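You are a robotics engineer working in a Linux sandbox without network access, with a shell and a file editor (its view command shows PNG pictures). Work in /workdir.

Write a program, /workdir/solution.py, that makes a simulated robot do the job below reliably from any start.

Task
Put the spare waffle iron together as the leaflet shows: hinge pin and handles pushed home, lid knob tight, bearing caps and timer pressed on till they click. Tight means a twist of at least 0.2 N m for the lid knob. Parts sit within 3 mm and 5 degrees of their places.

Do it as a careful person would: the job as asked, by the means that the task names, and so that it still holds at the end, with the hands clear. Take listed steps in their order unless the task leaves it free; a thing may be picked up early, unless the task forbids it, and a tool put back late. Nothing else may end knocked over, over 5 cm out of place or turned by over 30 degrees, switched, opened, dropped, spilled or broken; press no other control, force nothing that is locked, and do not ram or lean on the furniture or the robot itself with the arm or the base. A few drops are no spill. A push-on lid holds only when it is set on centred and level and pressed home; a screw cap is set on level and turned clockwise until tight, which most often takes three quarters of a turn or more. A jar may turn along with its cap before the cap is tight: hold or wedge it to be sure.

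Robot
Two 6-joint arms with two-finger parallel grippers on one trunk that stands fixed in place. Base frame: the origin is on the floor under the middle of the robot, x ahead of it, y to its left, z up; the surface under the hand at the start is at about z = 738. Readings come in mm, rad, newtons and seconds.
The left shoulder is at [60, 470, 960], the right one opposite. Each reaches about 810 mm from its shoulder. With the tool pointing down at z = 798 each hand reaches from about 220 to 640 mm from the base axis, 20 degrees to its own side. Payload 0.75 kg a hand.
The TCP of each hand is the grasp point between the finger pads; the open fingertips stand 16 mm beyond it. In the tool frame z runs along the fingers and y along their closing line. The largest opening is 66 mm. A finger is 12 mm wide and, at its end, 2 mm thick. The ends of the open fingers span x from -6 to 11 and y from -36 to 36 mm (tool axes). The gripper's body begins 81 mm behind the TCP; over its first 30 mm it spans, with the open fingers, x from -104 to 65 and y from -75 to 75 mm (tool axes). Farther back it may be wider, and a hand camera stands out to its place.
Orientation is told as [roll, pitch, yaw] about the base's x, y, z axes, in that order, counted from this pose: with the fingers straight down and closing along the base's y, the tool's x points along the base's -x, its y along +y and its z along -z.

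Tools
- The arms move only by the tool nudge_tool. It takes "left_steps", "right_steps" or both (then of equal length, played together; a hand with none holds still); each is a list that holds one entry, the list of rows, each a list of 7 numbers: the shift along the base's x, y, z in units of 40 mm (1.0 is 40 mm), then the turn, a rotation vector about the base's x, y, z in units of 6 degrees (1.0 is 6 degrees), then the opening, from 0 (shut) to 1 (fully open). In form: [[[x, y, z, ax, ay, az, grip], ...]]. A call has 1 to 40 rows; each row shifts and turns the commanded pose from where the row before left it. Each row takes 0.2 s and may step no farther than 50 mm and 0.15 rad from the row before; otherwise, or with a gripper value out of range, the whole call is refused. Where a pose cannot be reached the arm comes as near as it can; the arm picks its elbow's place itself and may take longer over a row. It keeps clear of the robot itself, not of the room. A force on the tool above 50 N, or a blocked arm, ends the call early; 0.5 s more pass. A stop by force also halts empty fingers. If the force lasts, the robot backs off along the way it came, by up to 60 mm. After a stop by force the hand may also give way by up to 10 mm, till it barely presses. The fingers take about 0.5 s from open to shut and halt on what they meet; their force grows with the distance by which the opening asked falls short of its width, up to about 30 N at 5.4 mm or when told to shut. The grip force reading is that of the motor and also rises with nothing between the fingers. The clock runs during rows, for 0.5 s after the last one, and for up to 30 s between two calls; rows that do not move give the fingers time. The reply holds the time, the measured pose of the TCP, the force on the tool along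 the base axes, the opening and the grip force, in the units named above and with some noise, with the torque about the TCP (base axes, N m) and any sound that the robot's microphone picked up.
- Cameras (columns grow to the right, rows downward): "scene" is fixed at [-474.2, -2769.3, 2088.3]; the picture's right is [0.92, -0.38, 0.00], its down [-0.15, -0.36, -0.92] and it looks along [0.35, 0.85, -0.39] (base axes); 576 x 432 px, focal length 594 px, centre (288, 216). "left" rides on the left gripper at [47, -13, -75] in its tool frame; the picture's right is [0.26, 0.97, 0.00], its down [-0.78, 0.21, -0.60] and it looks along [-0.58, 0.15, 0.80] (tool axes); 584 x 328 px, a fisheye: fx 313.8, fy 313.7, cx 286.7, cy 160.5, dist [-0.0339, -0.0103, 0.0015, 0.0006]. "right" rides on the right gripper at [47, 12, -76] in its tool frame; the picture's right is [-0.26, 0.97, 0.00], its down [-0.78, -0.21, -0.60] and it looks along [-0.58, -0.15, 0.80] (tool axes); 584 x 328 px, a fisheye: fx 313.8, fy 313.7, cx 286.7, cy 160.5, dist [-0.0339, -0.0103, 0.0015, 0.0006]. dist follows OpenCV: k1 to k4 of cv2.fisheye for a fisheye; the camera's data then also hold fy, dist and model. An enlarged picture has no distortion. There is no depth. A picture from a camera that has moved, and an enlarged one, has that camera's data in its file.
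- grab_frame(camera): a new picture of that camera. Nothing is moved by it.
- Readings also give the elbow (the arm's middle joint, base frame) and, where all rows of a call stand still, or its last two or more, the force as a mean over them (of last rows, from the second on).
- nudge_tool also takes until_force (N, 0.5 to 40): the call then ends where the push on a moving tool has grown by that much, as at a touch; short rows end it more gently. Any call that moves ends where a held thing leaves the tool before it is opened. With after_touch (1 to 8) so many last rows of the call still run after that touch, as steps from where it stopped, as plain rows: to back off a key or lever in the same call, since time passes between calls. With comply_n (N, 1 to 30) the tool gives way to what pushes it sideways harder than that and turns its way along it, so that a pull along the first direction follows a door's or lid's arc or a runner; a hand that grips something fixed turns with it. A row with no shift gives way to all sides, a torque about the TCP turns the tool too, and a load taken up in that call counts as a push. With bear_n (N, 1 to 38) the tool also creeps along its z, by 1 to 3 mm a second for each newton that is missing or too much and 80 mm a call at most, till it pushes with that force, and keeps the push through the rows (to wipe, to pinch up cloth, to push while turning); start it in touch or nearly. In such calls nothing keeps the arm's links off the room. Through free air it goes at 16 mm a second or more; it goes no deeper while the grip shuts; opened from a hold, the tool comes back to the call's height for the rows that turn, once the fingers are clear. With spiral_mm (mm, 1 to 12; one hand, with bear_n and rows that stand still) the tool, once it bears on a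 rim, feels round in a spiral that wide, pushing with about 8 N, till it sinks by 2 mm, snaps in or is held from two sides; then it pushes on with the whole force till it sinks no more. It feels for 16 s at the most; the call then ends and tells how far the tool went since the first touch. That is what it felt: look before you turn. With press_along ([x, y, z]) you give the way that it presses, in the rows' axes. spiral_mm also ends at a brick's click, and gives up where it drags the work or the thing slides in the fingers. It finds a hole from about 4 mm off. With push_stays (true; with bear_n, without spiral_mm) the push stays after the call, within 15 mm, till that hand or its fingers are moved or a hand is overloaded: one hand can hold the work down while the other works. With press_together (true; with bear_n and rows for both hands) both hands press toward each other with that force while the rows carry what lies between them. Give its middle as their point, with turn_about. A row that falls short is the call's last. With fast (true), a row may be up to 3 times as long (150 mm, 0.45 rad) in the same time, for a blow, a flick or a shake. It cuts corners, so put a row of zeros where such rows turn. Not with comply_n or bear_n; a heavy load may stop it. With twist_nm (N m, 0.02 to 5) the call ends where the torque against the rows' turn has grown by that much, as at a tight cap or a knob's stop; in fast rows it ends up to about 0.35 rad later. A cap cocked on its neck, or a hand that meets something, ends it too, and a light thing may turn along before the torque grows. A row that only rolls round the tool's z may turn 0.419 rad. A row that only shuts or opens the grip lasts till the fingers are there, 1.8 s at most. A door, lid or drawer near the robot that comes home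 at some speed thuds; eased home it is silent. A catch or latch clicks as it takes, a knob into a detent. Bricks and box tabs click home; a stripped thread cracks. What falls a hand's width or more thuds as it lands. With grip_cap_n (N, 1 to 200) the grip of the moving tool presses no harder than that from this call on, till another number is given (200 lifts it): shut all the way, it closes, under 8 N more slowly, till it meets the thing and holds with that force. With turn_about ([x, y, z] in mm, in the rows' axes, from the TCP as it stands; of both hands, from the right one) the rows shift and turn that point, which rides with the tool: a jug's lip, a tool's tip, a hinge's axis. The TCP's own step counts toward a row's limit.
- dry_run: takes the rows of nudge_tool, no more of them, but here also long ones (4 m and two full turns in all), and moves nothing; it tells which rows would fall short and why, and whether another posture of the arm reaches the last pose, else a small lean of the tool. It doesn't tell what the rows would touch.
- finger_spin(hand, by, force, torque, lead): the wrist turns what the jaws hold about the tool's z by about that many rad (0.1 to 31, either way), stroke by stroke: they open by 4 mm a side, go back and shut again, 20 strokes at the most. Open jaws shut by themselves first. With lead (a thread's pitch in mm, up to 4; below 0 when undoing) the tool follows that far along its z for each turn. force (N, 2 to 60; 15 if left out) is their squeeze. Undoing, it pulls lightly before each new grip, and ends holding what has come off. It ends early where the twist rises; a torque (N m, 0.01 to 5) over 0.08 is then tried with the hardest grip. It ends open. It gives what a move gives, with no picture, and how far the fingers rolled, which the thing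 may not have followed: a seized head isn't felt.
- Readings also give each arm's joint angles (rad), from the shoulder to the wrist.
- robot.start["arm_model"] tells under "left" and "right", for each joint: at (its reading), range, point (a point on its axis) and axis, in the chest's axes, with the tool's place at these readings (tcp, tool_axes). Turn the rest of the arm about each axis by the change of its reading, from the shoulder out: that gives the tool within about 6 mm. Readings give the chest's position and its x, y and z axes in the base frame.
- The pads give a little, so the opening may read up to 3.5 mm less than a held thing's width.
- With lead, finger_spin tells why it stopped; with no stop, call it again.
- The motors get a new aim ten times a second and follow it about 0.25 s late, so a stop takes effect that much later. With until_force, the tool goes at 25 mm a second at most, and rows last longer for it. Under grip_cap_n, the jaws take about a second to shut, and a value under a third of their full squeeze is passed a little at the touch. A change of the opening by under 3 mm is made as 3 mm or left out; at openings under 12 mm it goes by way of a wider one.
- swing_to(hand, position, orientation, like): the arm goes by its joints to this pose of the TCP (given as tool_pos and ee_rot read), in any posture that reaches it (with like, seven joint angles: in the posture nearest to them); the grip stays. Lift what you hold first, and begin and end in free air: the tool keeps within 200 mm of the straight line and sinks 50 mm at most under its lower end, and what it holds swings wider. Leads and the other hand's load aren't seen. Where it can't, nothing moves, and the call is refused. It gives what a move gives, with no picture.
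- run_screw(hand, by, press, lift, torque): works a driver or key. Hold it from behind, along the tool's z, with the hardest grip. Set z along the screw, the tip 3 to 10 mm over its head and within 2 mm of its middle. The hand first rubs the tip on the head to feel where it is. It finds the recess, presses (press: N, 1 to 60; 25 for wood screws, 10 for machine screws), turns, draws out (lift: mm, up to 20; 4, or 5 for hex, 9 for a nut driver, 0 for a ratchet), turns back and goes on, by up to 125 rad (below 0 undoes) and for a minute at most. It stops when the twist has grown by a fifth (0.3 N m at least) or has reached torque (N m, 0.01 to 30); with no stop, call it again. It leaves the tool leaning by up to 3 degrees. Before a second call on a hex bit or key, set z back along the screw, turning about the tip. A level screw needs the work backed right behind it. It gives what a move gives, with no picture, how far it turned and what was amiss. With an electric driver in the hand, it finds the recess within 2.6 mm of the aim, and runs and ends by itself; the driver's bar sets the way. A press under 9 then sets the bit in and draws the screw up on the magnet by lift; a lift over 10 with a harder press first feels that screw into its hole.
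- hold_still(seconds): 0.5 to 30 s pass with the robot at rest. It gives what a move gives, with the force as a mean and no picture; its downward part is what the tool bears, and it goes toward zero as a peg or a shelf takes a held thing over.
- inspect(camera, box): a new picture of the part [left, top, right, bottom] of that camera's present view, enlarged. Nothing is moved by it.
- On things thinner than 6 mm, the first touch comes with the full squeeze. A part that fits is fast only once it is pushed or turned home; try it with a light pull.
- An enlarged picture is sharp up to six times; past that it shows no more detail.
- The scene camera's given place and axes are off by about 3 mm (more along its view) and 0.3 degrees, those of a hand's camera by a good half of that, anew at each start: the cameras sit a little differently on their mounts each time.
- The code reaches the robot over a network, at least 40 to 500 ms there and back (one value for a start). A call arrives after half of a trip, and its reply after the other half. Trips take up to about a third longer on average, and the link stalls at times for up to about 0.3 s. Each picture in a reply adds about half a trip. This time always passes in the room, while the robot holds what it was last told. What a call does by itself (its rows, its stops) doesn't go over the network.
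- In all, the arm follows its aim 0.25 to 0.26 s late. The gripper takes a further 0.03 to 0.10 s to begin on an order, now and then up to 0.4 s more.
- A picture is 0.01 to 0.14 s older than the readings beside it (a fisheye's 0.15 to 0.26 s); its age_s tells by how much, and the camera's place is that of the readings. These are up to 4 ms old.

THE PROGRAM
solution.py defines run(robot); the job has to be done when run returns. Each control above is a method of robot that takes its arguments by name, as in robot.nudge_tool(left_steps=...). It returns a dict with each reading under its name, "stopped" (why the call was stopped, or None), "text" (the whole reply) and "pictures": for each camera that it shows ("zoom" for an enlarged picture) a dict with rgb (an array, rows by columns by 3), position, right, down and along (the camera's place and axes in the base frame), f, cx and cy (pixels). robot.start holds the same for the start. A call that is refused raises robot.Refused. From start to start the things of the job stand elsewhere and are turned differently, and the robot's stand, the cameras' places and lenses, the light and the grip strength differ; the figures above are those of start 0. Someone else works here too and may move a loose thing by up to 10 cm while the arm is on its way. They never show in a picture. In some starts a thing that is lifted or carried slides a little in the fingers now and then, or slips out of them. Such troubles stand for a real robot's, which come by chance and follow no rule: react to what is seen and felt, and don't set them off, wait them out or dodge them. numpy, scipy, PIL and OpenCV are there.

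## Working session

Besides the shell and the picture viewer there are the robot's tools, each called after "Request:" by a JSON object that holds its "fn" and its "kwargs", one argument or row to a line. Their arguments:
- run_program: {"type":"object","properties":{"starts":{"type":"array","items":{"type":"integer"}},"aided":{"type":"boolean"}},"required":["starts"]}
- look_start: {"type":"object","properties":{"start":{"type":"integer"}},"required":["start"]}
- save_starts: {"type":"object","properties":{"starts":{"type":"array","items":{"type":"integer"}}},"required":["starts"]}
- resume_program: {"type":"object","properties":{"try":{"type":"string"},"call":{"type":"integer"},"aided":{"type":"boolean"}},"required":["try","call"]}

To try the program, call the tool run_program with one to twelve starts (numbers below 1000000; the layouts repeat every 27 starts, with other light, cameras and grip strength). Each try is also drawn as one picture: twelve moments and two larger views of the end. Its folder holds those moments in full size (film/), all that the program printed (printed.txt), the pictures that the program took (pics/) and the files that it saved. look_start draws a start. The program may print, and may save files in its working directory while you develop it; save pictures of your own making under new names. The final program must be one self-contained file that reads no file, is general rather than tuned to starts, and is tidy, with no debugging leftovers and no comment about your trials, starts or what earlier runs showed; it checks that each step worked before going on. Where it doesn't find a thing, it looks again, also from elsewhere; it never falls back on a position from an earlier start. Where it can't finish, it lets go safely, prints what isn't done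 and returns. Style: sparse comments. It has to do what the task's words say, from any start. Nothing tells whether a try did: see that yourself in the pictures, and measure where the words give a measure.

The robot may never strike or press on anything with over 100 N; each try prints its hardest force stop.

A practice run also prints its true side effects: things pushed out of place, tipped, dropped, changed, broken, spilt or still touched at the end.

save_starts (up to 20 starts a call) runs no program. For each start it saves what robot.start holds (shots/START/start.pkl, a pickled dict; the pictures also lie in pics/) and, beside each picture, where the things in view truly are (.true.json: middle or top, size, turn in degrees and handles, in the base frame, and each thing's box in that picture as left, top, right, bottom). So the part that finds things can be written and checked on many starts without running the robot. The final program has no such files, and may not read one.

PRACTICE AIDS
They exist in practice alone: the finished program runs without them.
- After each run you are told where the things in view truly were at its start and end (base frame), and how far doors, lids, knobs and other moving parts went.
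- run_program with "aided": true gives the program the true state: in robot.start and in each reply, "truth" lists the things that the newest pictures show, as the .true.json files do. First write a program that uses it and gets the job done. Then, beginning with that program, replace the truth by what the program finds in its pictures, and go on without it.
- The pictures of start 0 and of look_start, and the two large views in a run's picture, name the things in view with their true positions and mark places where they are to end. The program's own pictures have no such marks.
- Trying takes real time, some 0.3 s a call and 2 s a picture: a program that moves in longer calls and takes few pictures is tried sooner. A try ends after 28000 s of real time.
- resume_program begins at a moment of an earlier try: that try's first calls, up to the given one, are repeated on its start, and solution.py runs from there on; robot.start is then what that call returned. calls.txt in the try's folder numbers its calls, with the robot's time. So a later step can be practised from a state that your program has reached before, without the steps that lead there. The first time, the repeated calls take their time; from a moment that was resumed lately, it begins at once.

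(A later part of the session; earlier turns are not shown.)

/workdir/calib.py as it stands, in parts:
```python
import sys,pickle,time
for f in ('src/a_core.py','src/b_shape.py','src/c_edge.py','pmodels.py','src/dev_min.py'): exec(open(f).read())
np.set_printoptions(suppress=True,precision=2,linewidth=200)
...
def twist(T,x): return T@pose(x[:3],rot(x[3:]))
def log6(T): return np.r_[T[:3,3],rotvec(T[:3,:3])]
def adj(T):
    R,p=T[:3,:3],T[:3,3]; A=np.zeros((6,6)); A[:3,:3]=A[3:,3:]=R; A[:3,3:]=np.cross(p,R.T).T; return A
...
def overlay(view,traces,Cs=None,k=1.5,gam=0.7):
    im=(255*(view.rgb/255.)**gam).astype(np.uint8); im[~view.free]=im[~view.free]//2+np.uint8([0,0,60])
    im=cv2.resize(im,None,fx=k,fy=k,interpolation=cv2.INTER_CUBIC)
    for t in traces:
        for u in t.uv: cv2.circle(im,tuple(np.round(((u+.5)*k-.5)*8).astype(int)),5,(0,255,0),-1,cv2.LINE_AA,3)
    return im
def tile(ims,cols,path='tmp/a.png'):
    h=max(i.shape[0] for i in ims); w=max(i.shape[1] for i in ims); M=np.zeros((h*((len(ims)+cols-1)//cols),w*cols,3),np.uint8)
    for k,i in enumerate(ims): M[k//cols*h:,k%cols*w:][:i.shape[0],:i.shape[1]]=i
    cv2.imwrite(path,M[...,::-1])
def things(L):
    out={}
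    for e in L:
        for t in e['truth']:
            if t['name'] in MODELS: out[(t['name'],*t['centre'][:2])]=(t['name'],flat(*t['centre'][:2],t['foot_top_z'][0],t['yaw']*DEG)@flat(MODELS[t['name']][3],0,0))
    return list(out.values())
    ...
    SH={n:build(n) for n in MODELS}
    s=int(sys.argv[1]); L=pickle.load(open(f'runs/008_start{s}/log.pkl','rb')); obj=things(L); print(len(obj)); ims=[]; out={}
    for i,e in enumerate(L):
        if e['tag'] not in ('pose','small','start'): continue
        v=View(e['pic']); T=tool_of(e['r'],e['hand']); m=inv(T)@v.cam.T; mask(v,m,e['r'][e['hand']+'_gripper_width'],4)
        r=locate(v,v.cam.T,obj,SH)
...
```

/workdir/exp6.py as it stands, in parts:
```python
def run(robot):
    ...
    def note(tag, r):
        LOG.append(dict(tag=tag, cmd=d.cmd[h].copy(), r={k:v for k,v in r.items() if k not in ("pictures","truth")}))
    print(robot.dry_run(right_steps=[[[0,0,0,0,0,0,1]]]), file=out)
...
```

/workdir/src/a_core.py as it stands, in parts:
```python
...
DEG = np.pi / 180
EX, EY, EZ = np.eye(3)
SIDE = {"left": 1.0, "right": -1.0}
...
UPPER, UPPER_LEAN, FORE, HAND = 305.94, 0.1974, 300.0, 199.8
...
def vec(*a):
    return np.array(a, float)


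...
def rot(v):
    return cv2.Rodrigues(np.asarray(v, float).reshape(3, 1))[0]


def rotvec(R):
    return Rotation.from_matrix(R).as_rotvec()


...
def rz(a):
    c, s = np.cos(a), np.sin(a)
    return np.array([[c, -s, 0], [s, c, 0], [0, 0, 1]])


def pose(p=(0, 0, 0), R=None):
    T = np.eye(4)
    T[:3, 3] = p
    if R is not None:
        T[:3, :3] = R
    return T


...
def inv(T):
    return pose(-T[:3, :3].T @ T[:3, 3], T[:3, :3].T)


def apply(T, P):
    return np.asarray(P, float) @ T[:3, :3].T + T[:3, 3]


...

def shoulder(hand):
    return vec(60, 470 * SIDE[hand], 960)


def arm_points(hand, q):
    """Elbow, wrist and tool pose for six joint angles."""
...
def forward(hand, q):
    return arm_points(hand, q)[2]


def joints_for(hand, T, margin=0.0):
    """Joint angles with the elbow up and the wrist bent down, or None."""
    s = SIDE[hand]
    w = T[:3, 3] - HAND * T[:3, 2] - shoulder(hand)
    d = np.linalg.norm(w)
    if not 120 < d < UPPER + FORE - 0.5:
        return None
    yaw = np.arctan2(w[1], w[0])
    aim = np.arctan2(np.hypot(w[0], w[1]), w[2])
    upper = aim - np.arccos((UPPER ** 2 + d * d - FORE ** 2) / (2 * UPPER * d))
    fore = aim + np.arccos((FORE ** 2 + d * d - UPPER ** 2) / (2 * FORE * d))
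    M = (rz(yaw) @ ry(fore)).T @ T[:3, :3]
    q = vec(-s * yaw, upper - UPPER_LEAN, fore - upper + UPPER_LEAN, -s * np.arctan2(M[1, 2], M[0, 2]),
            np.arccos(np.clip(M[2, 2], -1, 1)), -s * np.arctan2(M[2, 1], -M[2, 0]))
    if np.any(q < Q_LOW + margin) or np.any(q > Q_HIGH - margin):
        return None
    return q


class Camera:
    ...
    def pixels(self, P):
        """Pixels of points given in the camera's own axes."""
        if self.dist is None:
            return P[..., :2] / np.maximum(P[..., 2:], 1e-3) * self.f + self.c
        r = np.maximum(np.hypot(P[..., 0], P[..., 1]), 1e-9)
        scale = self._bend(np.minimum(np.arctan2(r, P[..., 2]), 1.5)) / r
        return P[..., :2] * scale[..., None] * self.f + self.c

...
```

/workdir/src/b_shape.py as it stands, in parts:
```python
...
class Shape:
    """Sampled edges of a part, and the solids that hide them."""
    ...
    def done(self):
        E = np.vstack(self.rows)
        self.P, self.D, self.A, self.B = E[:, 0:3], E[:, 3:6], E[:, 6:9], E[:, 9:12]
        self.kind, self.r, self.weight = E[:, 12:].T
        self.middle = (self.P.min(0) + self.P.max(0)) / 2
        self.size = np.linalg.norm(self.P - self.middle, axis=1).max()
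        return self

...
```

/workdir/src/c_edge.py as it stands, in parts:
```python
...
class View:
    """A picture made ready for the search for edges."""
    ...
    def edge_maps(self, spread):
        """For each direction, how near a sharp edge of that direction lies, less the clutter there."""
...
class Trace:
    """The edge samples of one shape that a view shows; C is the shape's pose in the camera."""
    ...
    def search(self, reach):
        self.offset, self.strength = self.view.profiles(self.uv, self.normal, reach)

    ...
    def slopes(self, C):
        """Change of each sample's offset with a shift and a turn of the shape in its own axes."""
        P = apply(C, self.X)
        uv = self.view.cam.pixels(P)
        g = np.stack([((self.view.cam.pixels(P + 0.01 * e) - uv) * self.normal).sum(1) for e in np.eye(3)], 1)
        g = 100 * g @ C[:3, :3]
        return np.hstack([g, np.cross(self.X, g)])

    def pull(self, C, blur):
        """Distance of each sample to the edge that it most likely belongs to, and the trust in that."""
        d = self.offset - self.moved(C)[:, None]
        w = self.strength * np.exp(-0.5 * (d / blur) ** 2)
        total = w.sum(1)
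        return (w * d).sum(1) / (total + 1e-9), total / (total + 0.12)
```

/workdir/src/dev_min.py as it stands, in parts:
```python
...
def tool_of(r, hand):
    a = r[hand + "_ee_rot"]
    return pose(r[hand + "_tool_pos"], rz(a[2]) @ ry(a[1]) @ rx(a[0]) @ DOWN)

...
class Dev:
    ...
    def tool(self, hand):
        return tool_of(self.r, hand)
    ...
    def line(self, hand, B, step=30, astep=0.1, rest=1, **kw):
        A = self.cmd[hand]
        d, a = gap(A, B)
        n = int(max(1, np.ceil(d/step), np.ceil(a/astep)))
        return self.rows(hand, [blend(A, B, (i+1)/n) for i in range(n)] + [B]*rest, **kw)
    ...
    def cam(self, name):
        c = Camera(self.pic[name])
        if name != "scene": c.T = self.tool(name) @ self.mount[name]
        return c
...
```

View /workdir/tmp/a.png

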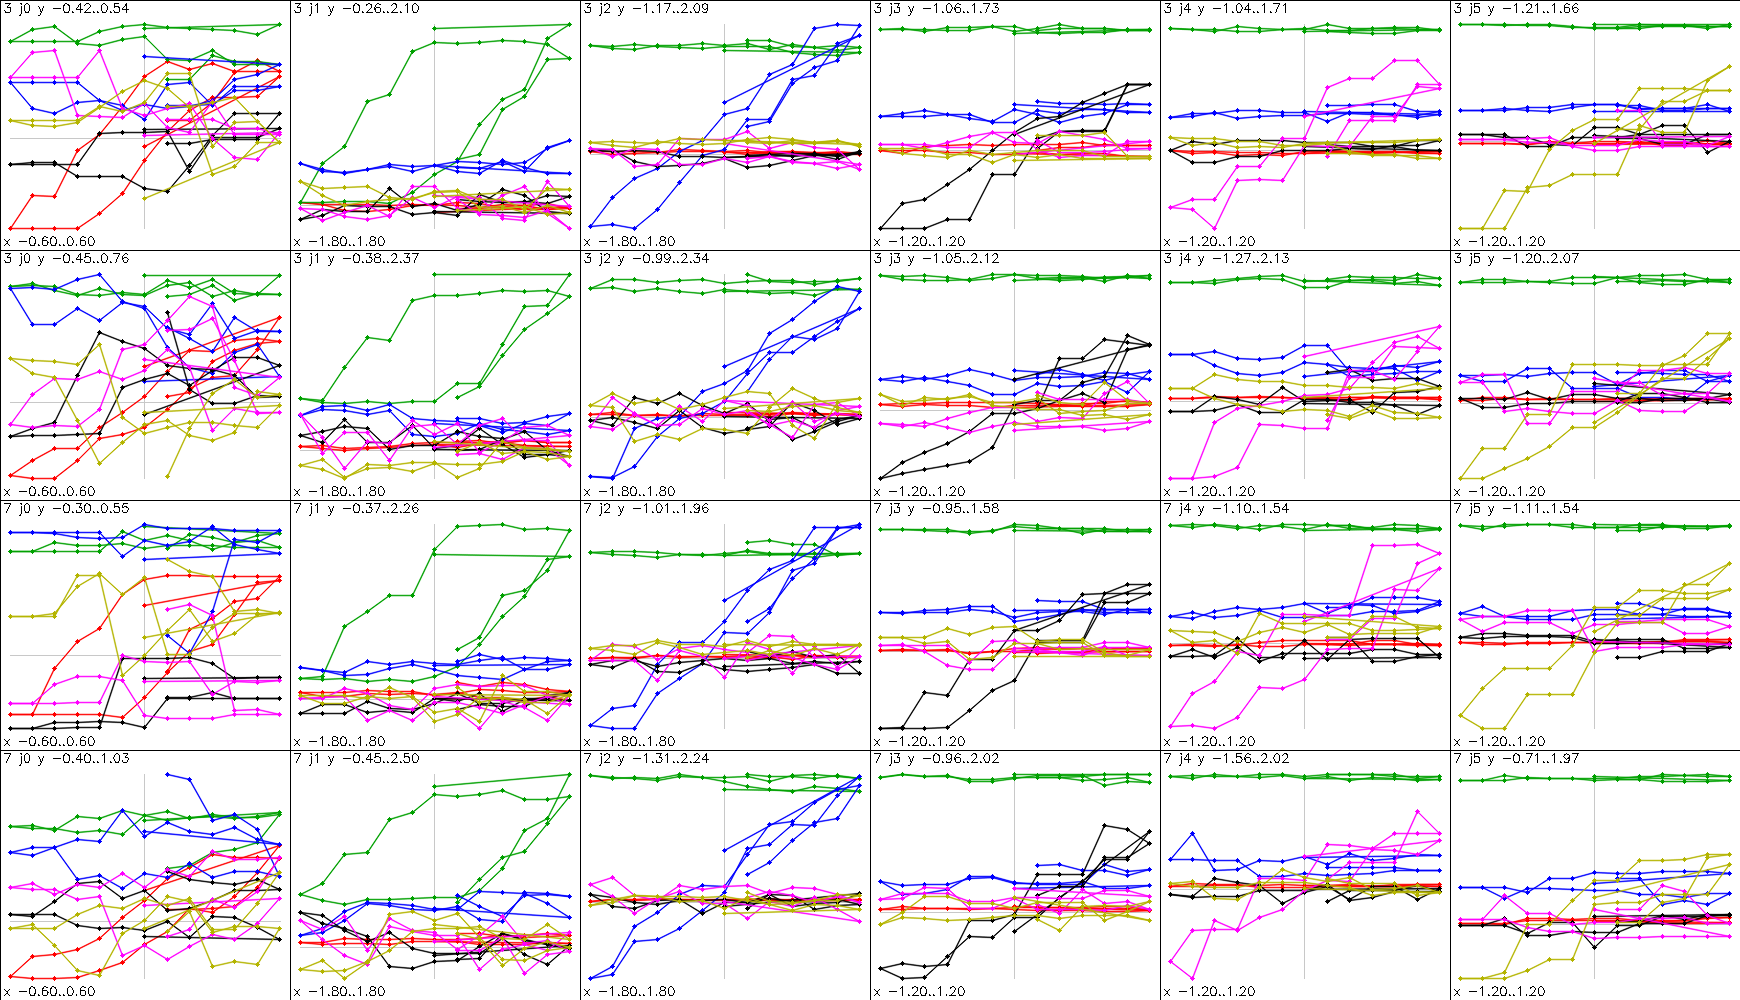

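```bash
cd /workdir; cat > tmp/v.py <<'E'
import sys; sys.path.insert(0,'.')
from calib import *
h='right'
for s in (3,7):
  L=pickle.load(open(f'runs/010_start{s}/log.pkl','rb')); n=len(L)//2
  for LL in (L[:n],L[n:]):
    q=np.array([joints_for(h,tool_of(e['r'],h)) for e in LL])/DEG; qc=np.array([joints_for(h,e['cmd']) for e in LL])/DEG
    o=[];R=[]
    for j in range(6):
        def res(x): return q[1:,j]-np.clip(q[:-1,j],qc[1:,j]+x[0],qc[1:,j]+x[1])
        def sim(x):
            y=q[0,j]; r=[]
            for a,b in zip(qc[1:,j],q[1:,j]): y=np.clip(y,a+x[0],a+x[1]); r.append(b-y)
            return np.array(r)
        r=least_squares(sim,[-.1,.2] if j!=1 else [0,1.5]); o.append('j%d [%.2f %.2f] sd %.2f/%.2f'%(j,*r.x,r.fun.std(),res(r.x).std())); R.append(r.fun)
    R=np.array(R).T; print(s,' '.join(o))
    P=np.array([forward(h,a*DEG)[:3,3]-forward(h,(a-b)*DEG)[:3,3] for a,b in zip(q[1:],R)]); print('   tcp sd',P.std(0))
    print('  ',[round(float(x),1) for x in (q-qc)[36:68,1]])
    print('  ',[round(float(x),1) for x in (q-qc)[67:99,2]])
E
python tmp/v.py
```

```text
3 j0 [-0.16 0.01] sd 0.07/0.06 j1 [0.19 1.68] sd 0.13/0.08 j2 [0.29 0.52] sd 0.13/0.10 j3 [-0.28 0.07] sd 0.10/0.09 j4 [-0.15 0.07] sd 0.17/0.15 j5 [-0.32 0.08] sd 0.13/0.10
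   tcp sd [0.78 0.63 1.1 ]
   [0.2, -0.0, 0.2, 0.1, 0.2, -0.1, 0.4, 0.7, 1.0, 1.3, 1.6, 1.9, 2.1, 1.9, 2.1, 1.9, 2.0, 1.8, 1.5, 1.3, 1.0, 0.6, 0.5, 0.4, 0.2, 0.3, 0.3, 0.1, 0.4, 0.3, 2.0, 1.8]
   [0.2, -0.1, 0.2, 0.2, 0.0, 0.3, 0.6, 0.8, 0.5, 0.7, 0.4, 0.6, 0.5, 0.7, 0.7, 0.8, 0.8, 0.7, 0.4, 0.0, 0.0, 0.2, 0.3, 0.1, 0.3, -0.0, 0.3, 0.1, 0.3, 0.1, 0.8, 0.7]
3 j0 [-0.14 0.07] sd 0.04/0.03 j1 [0.57 2.08] sd 0.13/0.09 j2 [0.28 0.49] sd 0.17/0.14 j3 [-0.20 0.08] sd 0.18/0.15 j4 [-0.19 0.09] sd 0.24/0.21 j5 [-0.02 0.21] sd 0.23/0.17
   tcp sd [0.69 0.76 1.79]
   [0.4, 0.3, 0.4, 0.4, 0.3, 0.3, 0.6, 0.9, 1.2, 1.5, 1.8, 2.1, 2.3, 2.1, 2.4, 2.3, 2.2, 2.5, 2.1, 1.8, 1.6, 1.2, 0.9, 0.7, 0.6, 0.3, 0.5, 0.7, 0.4, 0.6, 2.4, 2.3]
   [0.1, 0.3, 0.4, 0.1, -0.0, 0.2, 0.6, 0.7, 0.7, 0.8, 0.5, 0.5, 0.7, 0.6, 0.9, 1.0, 0.5, 0.8, 0.5, 0.4, 0.6, 0.6, 0.4, 0.3, 0.4, 0.5, 0.2, 0.1, 0.1, -0.0, 0.8, 0.6]
7 j0 [-0.16 0.04] sd 0.09/0.07 j1 [0.28 1.56] sd 0.13/0.10 j2 [0.38 0.47] sd 0.13/0.12 j3 [-0.31 -0.02] sd 0.12/0.10 j4 [-0.29 0.04] sd 0.19/0.16 j5 [-0.23 0.13] sd 0.14/0.12
   tcp sd [0.69 0.7  1.21]
   [0.3, 0.2, 0.4, 0.2, 0.2, 0.4, 0.7, 1.0, 1.4, 1.6, 1.9, 1.9, 1.6, 1.9, 2.0, 2.1, 1.8, 2.1, 1.8, 1.5, 1.1, 0.8, 0.5, 0.3, 0.1, 0.1, 0.2, 0.1, 0.3, 0.0, 1.9, 1.7]
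   [0.2, 0.1, 0.3, 0.3, 0.4, 0.1, 0.4, 0.7, 0.5, 0.7, 0.7, 0.5, 0.5, 0.8, 0.8, 0.5, 0.8, 0.8, 0.5, 0.2, 0.4, 0.3, 0.2, 0.4, 0.1, 0.1, 0.4, 0.2, 0.4, 0.2, 0.8, 0.6]
7 j0 [-0.18 0.07] sd 0.05/0.04 j1 [0.56 2.03] sd 0.16/0.12 j2 [0.27 0.52] sd 0.17/0.14 j3 [-0.10 0.04] sd 0.15/0.14 j4 [-0.10 0.10] sd 0.20/0.18 j5 [-0.01 0.38] sd 0.18/0.16
   tcp sd [0.77 0.6  1.85]
   [0.3, 0.4, 0.4, 0.2, 0.3, 0.4, 0.6, 0.9, 1.4, 1.6, 1.9, 2.2, 2.2, 2.4, 2.3, 2.5, 2.4, 2.6, 2.2, 1.8, 1.6, 1.3, 1.0, 0.7, 0.4, 0.2, 0.2, 0.5, 0.4, 0.7, 2.3, 2.2]
   [0.2, 0.1, 0.2, 0.2, -0.0, 0.2, 0.5, 0.5, 0.5, 0.8, 0.5, 0.3, 0.6, 0.7, 0.7, 0.8, 0.4, 0.5, 0.2, 0.5, 0.3, 0.1, 0.2, 0.2, 0.6, 0.4, 0.5, 0.2, 0.4, 0.4, 0.9, 0.7]
```

```bash
cd /workdir; cat > fing.py <<'E'
from calib import *
P=dict(xa=5.5,xb=-3.5,zt=16.,t=2.,xc=-13.,yc=0.,xd=14.,yd=0.,td=16.,xe=14.,y0=0.)
def finger(p,s):
    f=Shape(1.5); f.count=lambda l:24
    v=lambda x,y,z:(x,s*y,z)
    A,B,A2=v(p['xa'],p['y0'],p['zt']),v(p['xb'],p['y0'],p['zt']),v(p['xa'],p['y0']+p['t'],p['zt'])
    f.line(A,B,v(0,-1,0),EZ); f.line(B,v(p['xc'],p['yc'],-45),v(0,-1,0),(-1,0,.15)); f.line(A,v(p['xd'],p['yd'],-22),v(0,-1,0),(1,0,.25)); f.line(A2,v(p['xe'],p['td'],-22),v(0,1,.4),(1,0,.25))
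    return f.done()
PICS=[]
for s in (3,7,12):
    for e in pickle.load(open(f'runs/008_start{s}/log.pkl','rb')):
        if e['tag'] in ('finger','tip') and e['grip']>0.1:
            v=View(e['pic']); PICS.append((v,(s,e['hand']),inv(tool_of(e['r'],e['hand']))@v.cam.T,e['r'][e['hand']+'_gripper_width']))
K=sorted({p[1] for p in PICS}); X={k:np.zeros(6) for k in K}; keys=[k for k in P if k not in ('zt',)]; N=len(keys)+6*len(K)
for reach,bl in [(12,5)]*4+[(8,3)]*4+[(5,1.5)]*6+[(3,1)]*8:
    H=np.eye(N)*1e-2; g=np.zeros(N); ims=[]; st=[]
    for j,k in enumerate(K):
        i=len(keys)+6*j; w=1/np.r_[[1.]*3,[.1*DEG]*3]**2*5; H[i:i+6,i:i+6]+=np.diag(w); g[i:i+6]-=w*X[k]
    F={s:finger(P,s) for s in (-1,1)}; D={(s,k):finger({**P,k:P[k]+1},s).P-F[s].P for s in F for k in keys}
    for v,k,m,w in PICS:
        tr=[]
        for s in F:
            C=inv(twist(m,X[k]))@pose((0,s*w/2,0)); t=Trace(v,F[s],C); z=v.cam.f[0]/313; t.search(int(reach*z)); d,u=t.pull(C,bl*z**.7); S=t.slopes(C); tr.append(t)
            J=np.zeros((len(d),N)); i=len(keys)+6*K.index(k); J[:,i:i+6]=-S@adj(inv(C))
            for j,n in enumerate(keys): J[:,j]=(D[s,n][t.index]*S[:,:3]).sum(1)
            H+=(J.T*u)@J; g+=(J.T*u)@d; st.append(d[u>.5])
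        if v.size[1]>500: ims.append(overlay(v,tr,k=1,gam=.5))
    x=np.linalg.solve(H,g)
    for j,n in enumerate(keys): P[n]+=x[j]
    for j,k in enumerate(K): X[k]+=x[len(keys)+6*j:][:6]
print({k:round(v,2) for k,v in P.items()},np.concatenate(st).std())
for k in K:
    m=[p[2] for p in PICS if p[1]==k][0]; print(k,m[:3,3],twist(m,X[k])[:3,3],X[k][3:]/DEG,rotvec(m[:3,:3])/DEG)
tile(ims,3)
E
rm -f tmp/a.png; python fing.py
```

```text
{'xa': np.float64(7.11), 'xb': np.float64(-3.26), 'zt': 16.0, 't': np.float64(0.08), 'xc': np.float64(-25.72), 'yc': np.float64(6.08), 'xd': np.float64(16.33), 'yd': np.float64(-1.51), 'td': np.float64(19.04), 'xe': np.float64(13.85), 'y0': np.float64(-0.19)} 0.7488628089989685
(3, 'left') [ 46.82 -12.96 -76.5 ] [ 44.59 -13.11 -76.01] [-0.03  0.03  0.03] [-31.2  -24.03  72.5 ]
(3, 'right') [ 46.47  12.55 -74.14] [ 48.09  12.42 -76.72] [-0.07 -0.13 -0.04] [-25.69 -33.39 100.85]
(7, 'left') [ 47.24 -12.76 -76.64] [ 46.78 -12.39 -75.24] [ 0.08  0.18 -0.12] [-31.19 -23.96  72.6 ]
(7, 'right') [ 46.62  12.94 -73.92] [ 45.86  12.83 -73.65] [-0.03 -0.05 -0.18] [-25.78 -33.38 100.89]
(12, 'left') [ 47.06 -13.03 -76.62] [ 50.02 -14.84 -85.64] [-0.02 -0.28 -0.02] [-31.11 -24.01  72.52]
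(12, 'right') [ 46.57  12.82 -74.15] [ 45.39  12.91 -76.77] [-0.07 -0.01 -0.04] [-25.63 -33.41 100.92]
```

View /workdir/tmp/a.png

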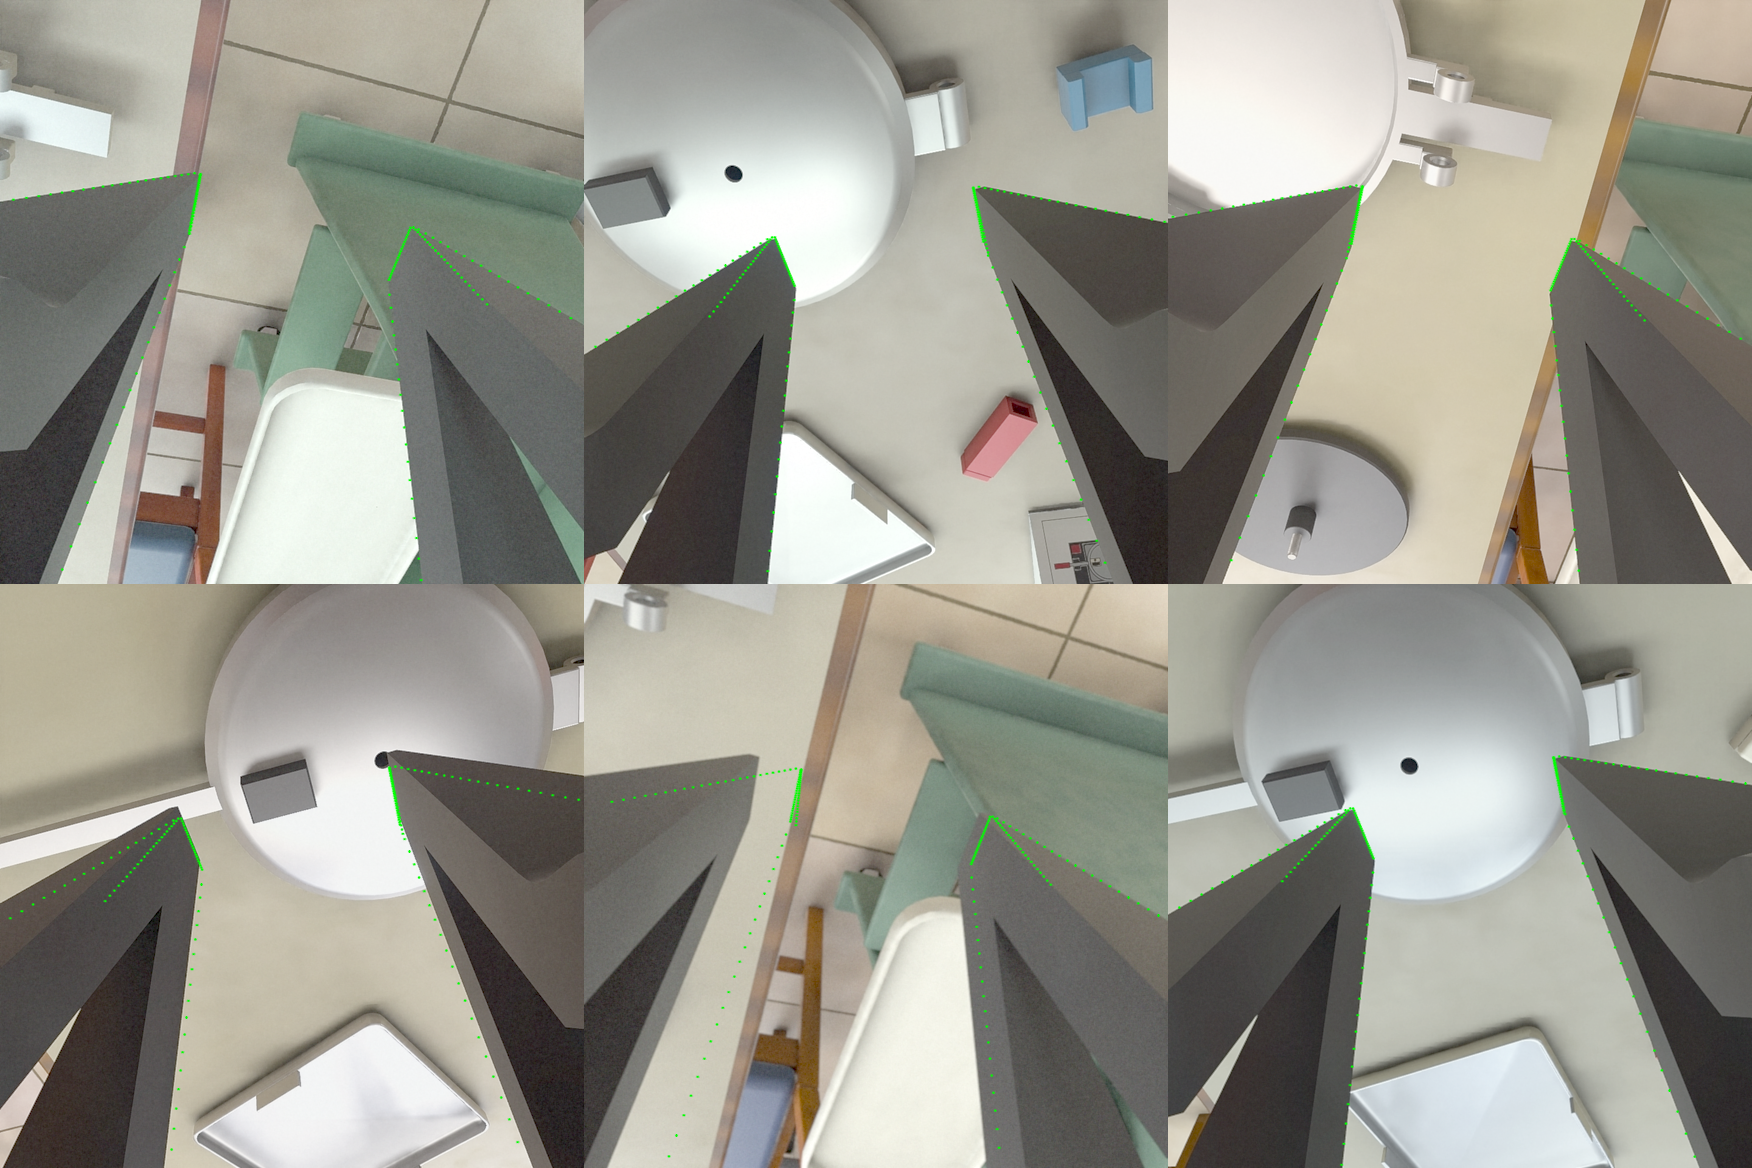

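```bash
cd /workdir; python - <<'E'
s=open('src/a_core.py').read()
s=s.replace('''def shoulder(hand):''','''def skew(w):
    return np.array([[0, -w[2], w[1]], [w[2], 0, -w[0]], [-w[1], w[0], 0]])


def screw(x):
    """The pose that a twist (shift, turn) leads to."""
    K = skew(x[3:])
    return pose((np.eye(3) + K / 2 + K @ K / 6) @ x[:3], rot(x[3:]))


def unscrew(T):
    w = rotvec(T[:3, :3])
    K = skew(w)
    return np.r_[np.linalg.solve(np.eye(3) + K / 2 + K @ K / 6, T[:3, 3]), w]


def adjoint(T):
    R = T[:3, :3]
    return np.block([[R, skew(T[:3, 3]) @ R], [np.zeros((3, 3)), R]])


def spread(x, y, z, roll, pitch, yaw):
    """A covariance from deviations in mm and degrees."""
    return np.diag(vec(x, y, z, roll * DEG, pitch * DEG, yaw * DEG) ** 2)


def shoulder(hand):''')
s=s.replace('''def joints_for(''','''def arm_axes(hand, q):
    """Each joint's axis and a point on it, and the tool pose."""
    s = SIDE[hand]
    elbow, wrist, T = arm_points(hand, q)
    across = rz(-s * q[0])[:, 1]
    fore = (wrist - elbow) / FORE
    axes = np.array([-s * EZ, across, across, -s * fore, rot(-s * q[3] * fore) @ across, -s * T[:3, 2]])
    return axes, np.array([shoulder(hand), shoulder(hand), elbow, wrist, wrist, wrist]), T


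def torques(hand, q, force, at=(0, 0, 0)):
    """Joint torques (N m) from a force on a point of the tool."""
    axes, points, T = arm_axes(hand, q)
    return np.cross(axes, apply(T, at) - points) @ force / 1000


def weight_torques(hand, q):
    axes, points, T = arm_axes(hand, q)
    centres = np.array([(points[1] + points[2]) / 2, (points[2] + points[3]) / 2, apply(T, (0, 0, -120))])
    lever = np.cross(axes[:, None], centres[None] - points[:, None])[..., 2]
    return -(lever * (np.arange(6)[:, None] <= [1, 2, 5])) @ vec(8, 8, 9) / 1000


def joints_for(''')
open('src/a_core.py','w').write(s)
E
cat > src/e_belief.py <<'E'


# ---------------------------------------------------------------- what is known, and how well

class Belief:
    """A Kalman filter over the arms' errors, the cameras' mounts and the places of all things."""

    def __init__(self):
        self.P = np.zeros((0, 0))
        self.nodes = []
        self.dice = np.random.RandomState(1)

    def add(self, node, cov):
        node.at = slice(len(self.P), len(self.P) + len(cov))
        self.P = np.pad(self.P, (0, len(cov)))
        self.P[node.at, node.at] = cov
        self.nodes.append(node)

    def fade(self, at, kept, cov):
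        self.P[at, :] *= kept
        self.P[:, at] *= kept
        self.P[at, at] += cov

    def relative(self, eye, body):
        """The body's pose in the camera, its slopes against the state, and its covariance."""
        C = inv(eye.pose()) @ body.pose()
        G = body.slopes() - adjoint(inv(C)) @ eye.slopes()
        return C, G, G @ self.P @ G.T + spread(0.1, 0.1, 0.1, 0.05, 0.05, 0.05)

    def take(self, eye, body, fit):
        C, G, S = self.relative(eye, body)
        PG = self.P @ G.T
        gain = PG @ np.linalg.inv(S)
        dx = gain @ unscrew(inv(C) @ fit.C)
        goal = C @ screw(G @ dx)
        for _ in range(2):
            for node in self.nodes:
                node.shift(dx[node.at])
            dx = gain @ unscrew(inv(body.pose()) @ eye.pose() @ goal)
        self.P = self.P - PG @ np.linalg.solve(np.eye(6) + fit.H @ S, fit.H) @ PG.T
        self.P = (self.P + self.P.T) / 2


class Body:
    def __init__(self, belief, parent, local, cov, shape=None):
        self.belief, self.parent, self.local, self.shape = belief, parent, local, shape
        belief.add(self, cov)

    def pose(self):
        return self.local if self.parent is None else self.parent.pose() @ self.local

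    def slopes(self):
        if self.parent is None:
            G = np.zeros((6, len(self.belief.P)))
        else:
            G = adjoint(inv(self.local)) @ self.parent.slopes()
        G[:, self.at] += np.eye(6)
        return G

    def shift(self, dx):
        self.local = self.local @ screw(dx)

    def put(self, parent, local, cov):
        self.parent, self.local = parent, local
        self.belief.fade(self.at, 0.0, cov)

    def loosen(self, cov):
        self.belief.fade(self.at, 1.0, cov)


class Fit:
    """The pose C of a shape in a view, from its edges and a prior (C0, S)."""

    def __init__(self, view, shape, C0, S, others=(), start=None):
        self.view, self.shape, self.C0, self.S, self.others = view, shape, C0, S, others
        self.C = C0 if start is None else start
        self.H = np.zeros((6, 6))
        self.match = self.shown = self.strain = 0.0

    def trace(self, most=400):
        return Trace(self.view, self.shape, self.C, self.others, most)

    def guesses(self, dice, count=3):
        """The likeliest poses, by trying many from the prior on the edge maps."""
        t = self.trace(140)
        if len(t.uv) < 12:
            return []
        root = np.linalg.cholesky(self.S)
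        P, cam = apply(self.C, t.X), self.view.cam
        flow = np.array([cam.pixels(apply(self.C @ screw(0.01 * e), t.X)) - cam.pixels(P) for e in root.T]) * 100
        reach = np.sqrt(np.mean(((flow * t.normal).sum(2) ** 2).sum(0)))
        if reach < 1.5:
            return [self.C]
        t.weight /= t.weight.sum()

        def scores(z, blur):
            uv = t.uv.astype(np.float32) + np.tensordot(z.astype(np.float32), flow.astype(np.float32), 1) + 0.5
            u, v = (np.clip(uv[..., k], 0, self.view.size[k] - 1).astype(int) for k in (0, 1))
            return self.view.edge_maps(blur)[t.bin, v, u] @ t.weight - 0.004 * (z * z).sum(1)

        blur = 2 if reach < 5 else 4 if reach < 18 else 7
        z = dice.randn(int(np.clip(60 * reach ** 1.7, 600, 16000)), 6) * 1.3
        z[0] = 0
        score, found = scores(z, blur), []
        across = (flow * t.normal).sum(2)
        metric = (across * t.weight) @ across.T
        jog = np.linalg.cholesky(np.linalg.inv(np.eye(6) + metric / blur ** 2))
        for _ in range(count):
            best = z[score.argmax()]
            score[(((z - best) @ metric) * (z - best)).sum(1) < (1.2 * blur) ** 2] = -9
            for size, fine in ((1.0, blur), (0.6, min(blur, 4)), (0.4, 2), (0.2, 2)):
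                near = best + np.vstack([np.zeros(6), dice.randn(300, 6) @ jog.T * size])
                best = near[scores(near, fine).argmax()]
            found.append(self.C @ screw(root @ best))
        return found

    def refine(self):
        stiff = np.linalg.inv(self.S)
        for reach, blurs in ((8, (2.5, 2.0, 1.6, 1.3)), (4, (1.2, 1.0, 1.0))):
            t = self.trace()
            if len(t.uv) < 12:
                self.match = self.shown = 0.0
                return self
            t.search(reach)
            scale = self.view.cam.f[0] / np.linalg.norm(apply(self.C, t.X), axis=1)
            for blur in blurs:
                d, trust = t.pull(self.C, blur)
                w = trust * t.weight
                w *= min(0.3, 24 / (w.sum() + 1e-9)) / (0.45 ** 2 + (0.22 * scale) ** 2)
                J = t.slopes(self.C)
                self.H = (J.T * w) @ J
                off = unscrew(inv(self.C0) @ self.C)
                self.C = self.C @ screw(np.linalg.solve(self.H + stiff, (J.T * w) @ d - stiff @ off))
        weight = t.weight * np.where(t.outline, 1.0, 0.5)
        self.shown = t.weight.sum()
        self.match = t.pull(self.C, np.maximum(1.0, 0.25 * scale)[:, None])[1] @ weight / weight.sum()
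        self.strain = off @ stiff @ off
        return self

    def worth(self):
        return self.match - 0.004 * self.strain

    def best(self, dice, count=3):
        fits = [Fit(self.view, self.shape, self.C0, self.S, self.others, C).refine()
                for C in self.guesses(dice, count)]
        return max(fits, key=Fit.worth, default=self)
E
cat > tmp/f2.py <<'E'
import sys,json,glob; sys.path.insert(0,'.')
from calib import *
exec(open('src/e_belief.py').read())
P=dict(xa=6.5,xb=-3.3,zt=16.,t=1.,xc=-22.,yc=4.,xd=16.,yd=0.,td=19.,xe=14.,y0=0.)
def fingers(p,w):
    f=Shape(1.5); f.count=lambda l:24
    for s in (-1,1):
        v=lambda x,y,z:(x,s*(y+w/2),z); n=lambda x,y,z:(x,s*y,z)
        A,B,A2=v(p['xa'],p['y0'],p['zt']),v(p['xb'],p['y0'],p['zt']),v(p['xa'],p['y0']+p['t'],p['zt'])
        f.line(A,B,n(0,-1,0),EZ); f.line(B,v(p['xc'],p['yc'],-45),n(0,-1,0),(-1,0,.15)); f.line(A,v(p['xd'],p['yd'],-22),n(0,-1,0),(1,0,.25),weight=.3); f.line(A2,v(p['xe'],p['td'],-22),n(0,1,.4),(1,0,.25))
    return f.done()
PICS=[]
for s in (3,7,12):
    for e in pickle.load(open(f'runs/008_start{s}/log.pkl','rb')):
        if e['tag'] in ('finger','tip') and e['grip']>0.1:
            PICS.append((View(e['pic']),(s,e['hand']),inv(tool_of(e['r'],e['hand']))@Camera(e['pic']).T,e['r'][e['hand']+'_gripper_width']))
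for s in range(13,27):
    r=pickle.load(open(f'shots/{s}/start.pkl','rb'))
    for h in SIDE: PICS.append((View(r['pictures'][h]),(s,h),inv(tool_of(r,h))@Camera(r['pictures'][h]).T,r[h+'_gripper_width']))
K=sorted({p[1] for p in PICS}); X={}; keys=[k for k in P if k not in ('zt',)]; N=len(keys)+6*len(K); rs=np.random.RandomState(0)
for k in K:
    v,_,m,w=[p for p in PICS if p[1]==k][0]; A=adjoint(m); f=Fit(v,fingers(P,w),inv(m),A@spread(2,2,2,.2,.2,.2)@A.T).best(rs); X[k]=unscrew(f.C0@inv(f.C))*1; X[k]=log6(inv(m)@inv(f.C))
for reach,bl in [(8,3)]*4+[(5,1.5)]*6+[(3,1)]*8:
    H=np.eye(N)*1e-2; g=np.zeros(N); ims=[]; st=[]
    for j,k in enumerate(K):
        i=len(keys)+6*j; w=1/np.r_[[1.6]*3,[.15*DEG]*3]**2*3; H[i:i+6,i:i+6]+=np.diag(w); g[i:i+6]-=w*X[k]
    for v,k,m,w in PICS:
        F=fingers(P,w); C=inv(twist(m,X[k])); t=Trace(v,F,C); z=v.cam.f[0]/313; t.search(int(reach*z)); d,u=t.pull(C,bl*z**.7); S=t.slopes(C); u=u*F.weight[t.index]
        J=np.zeros((len(d),N)); i=len(keys)+6*K.index(k); J[:,i:i+6]=-S@adj(inv(C))
        for j,n in enumerate(keys): J[:,j]=((fingers({**P,n:P[n]+1},w).P-F.P)[t.index]*S[:,:3]).sum(1)
        H+=(J.T*u)@J; g+=(J.T*u)@d; st.append(d[u>.5])
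        if v.size[1]>500: ims.append(overlay(v,[t],k=1,gam=.5))
    x=np.linalg.solve(H,g)
    for j,n in enumerate(keys): P[n]+=x[j]
    for j,k in enumerate(K): X[k]+=x[len(keys)+6*j:][:6]
print({k:round(float(v),2) for k,v in P.items()},np.concatenate(st).std())
for h in SIDE:
    M=np.array([np.r_[m[:3,3],twist(m,X[k])[:3,3]] for k in K for m in [[p[2] for p in PICS if p[1]==k][0]] if k[1]==h]); print(h,M.mean(0),M.std(0)); print(M[:3])
tile(ims,3)
E
rm -f tmp/a.png; time python tmp/f2.py
```

```text
{'xa': 8.45, 'xb': -1.62, 'zt': 16.0, 't': 1.27, 'xc': -23.5, 'yc': 5.94, 'xd': 15.36, 'yd': 4.21, 'td': 18.96, 'xe': 15.65, 'y0': -0.13} 0.3927482027355179
left [ 46.95 -12.95 -76.67  47.2  -12.02 -75.39] [0.17 0.15 0.17 1.04 1.33 1.52]
[[ 46.82 -12.96 -76.5   46.47 -13.15 -76.3 ]
 [ 47.24 -12.76 -76.64  48.63 -11.97 -75.49]
 [ 47.06 -13.03 -76.62  45.63  -9.97 -73.  ]]
right [ 46.62  12.72 -74.14  46.36  12.55 -74.94] [0.12 0.16 0.13 1.59 0.84 1.88]
[[ 46.47  12.55 -74.14  50.04  11.98 -77.07]
 [ 46.62  12.94 -73.92  45.23  13.05 -74.4 ]
 [ 46.57  12.82 -74.15  47.28  12.67 -77.13]]
real	0m10.549s
user	0m19.122s
sys	0m0.527s
```

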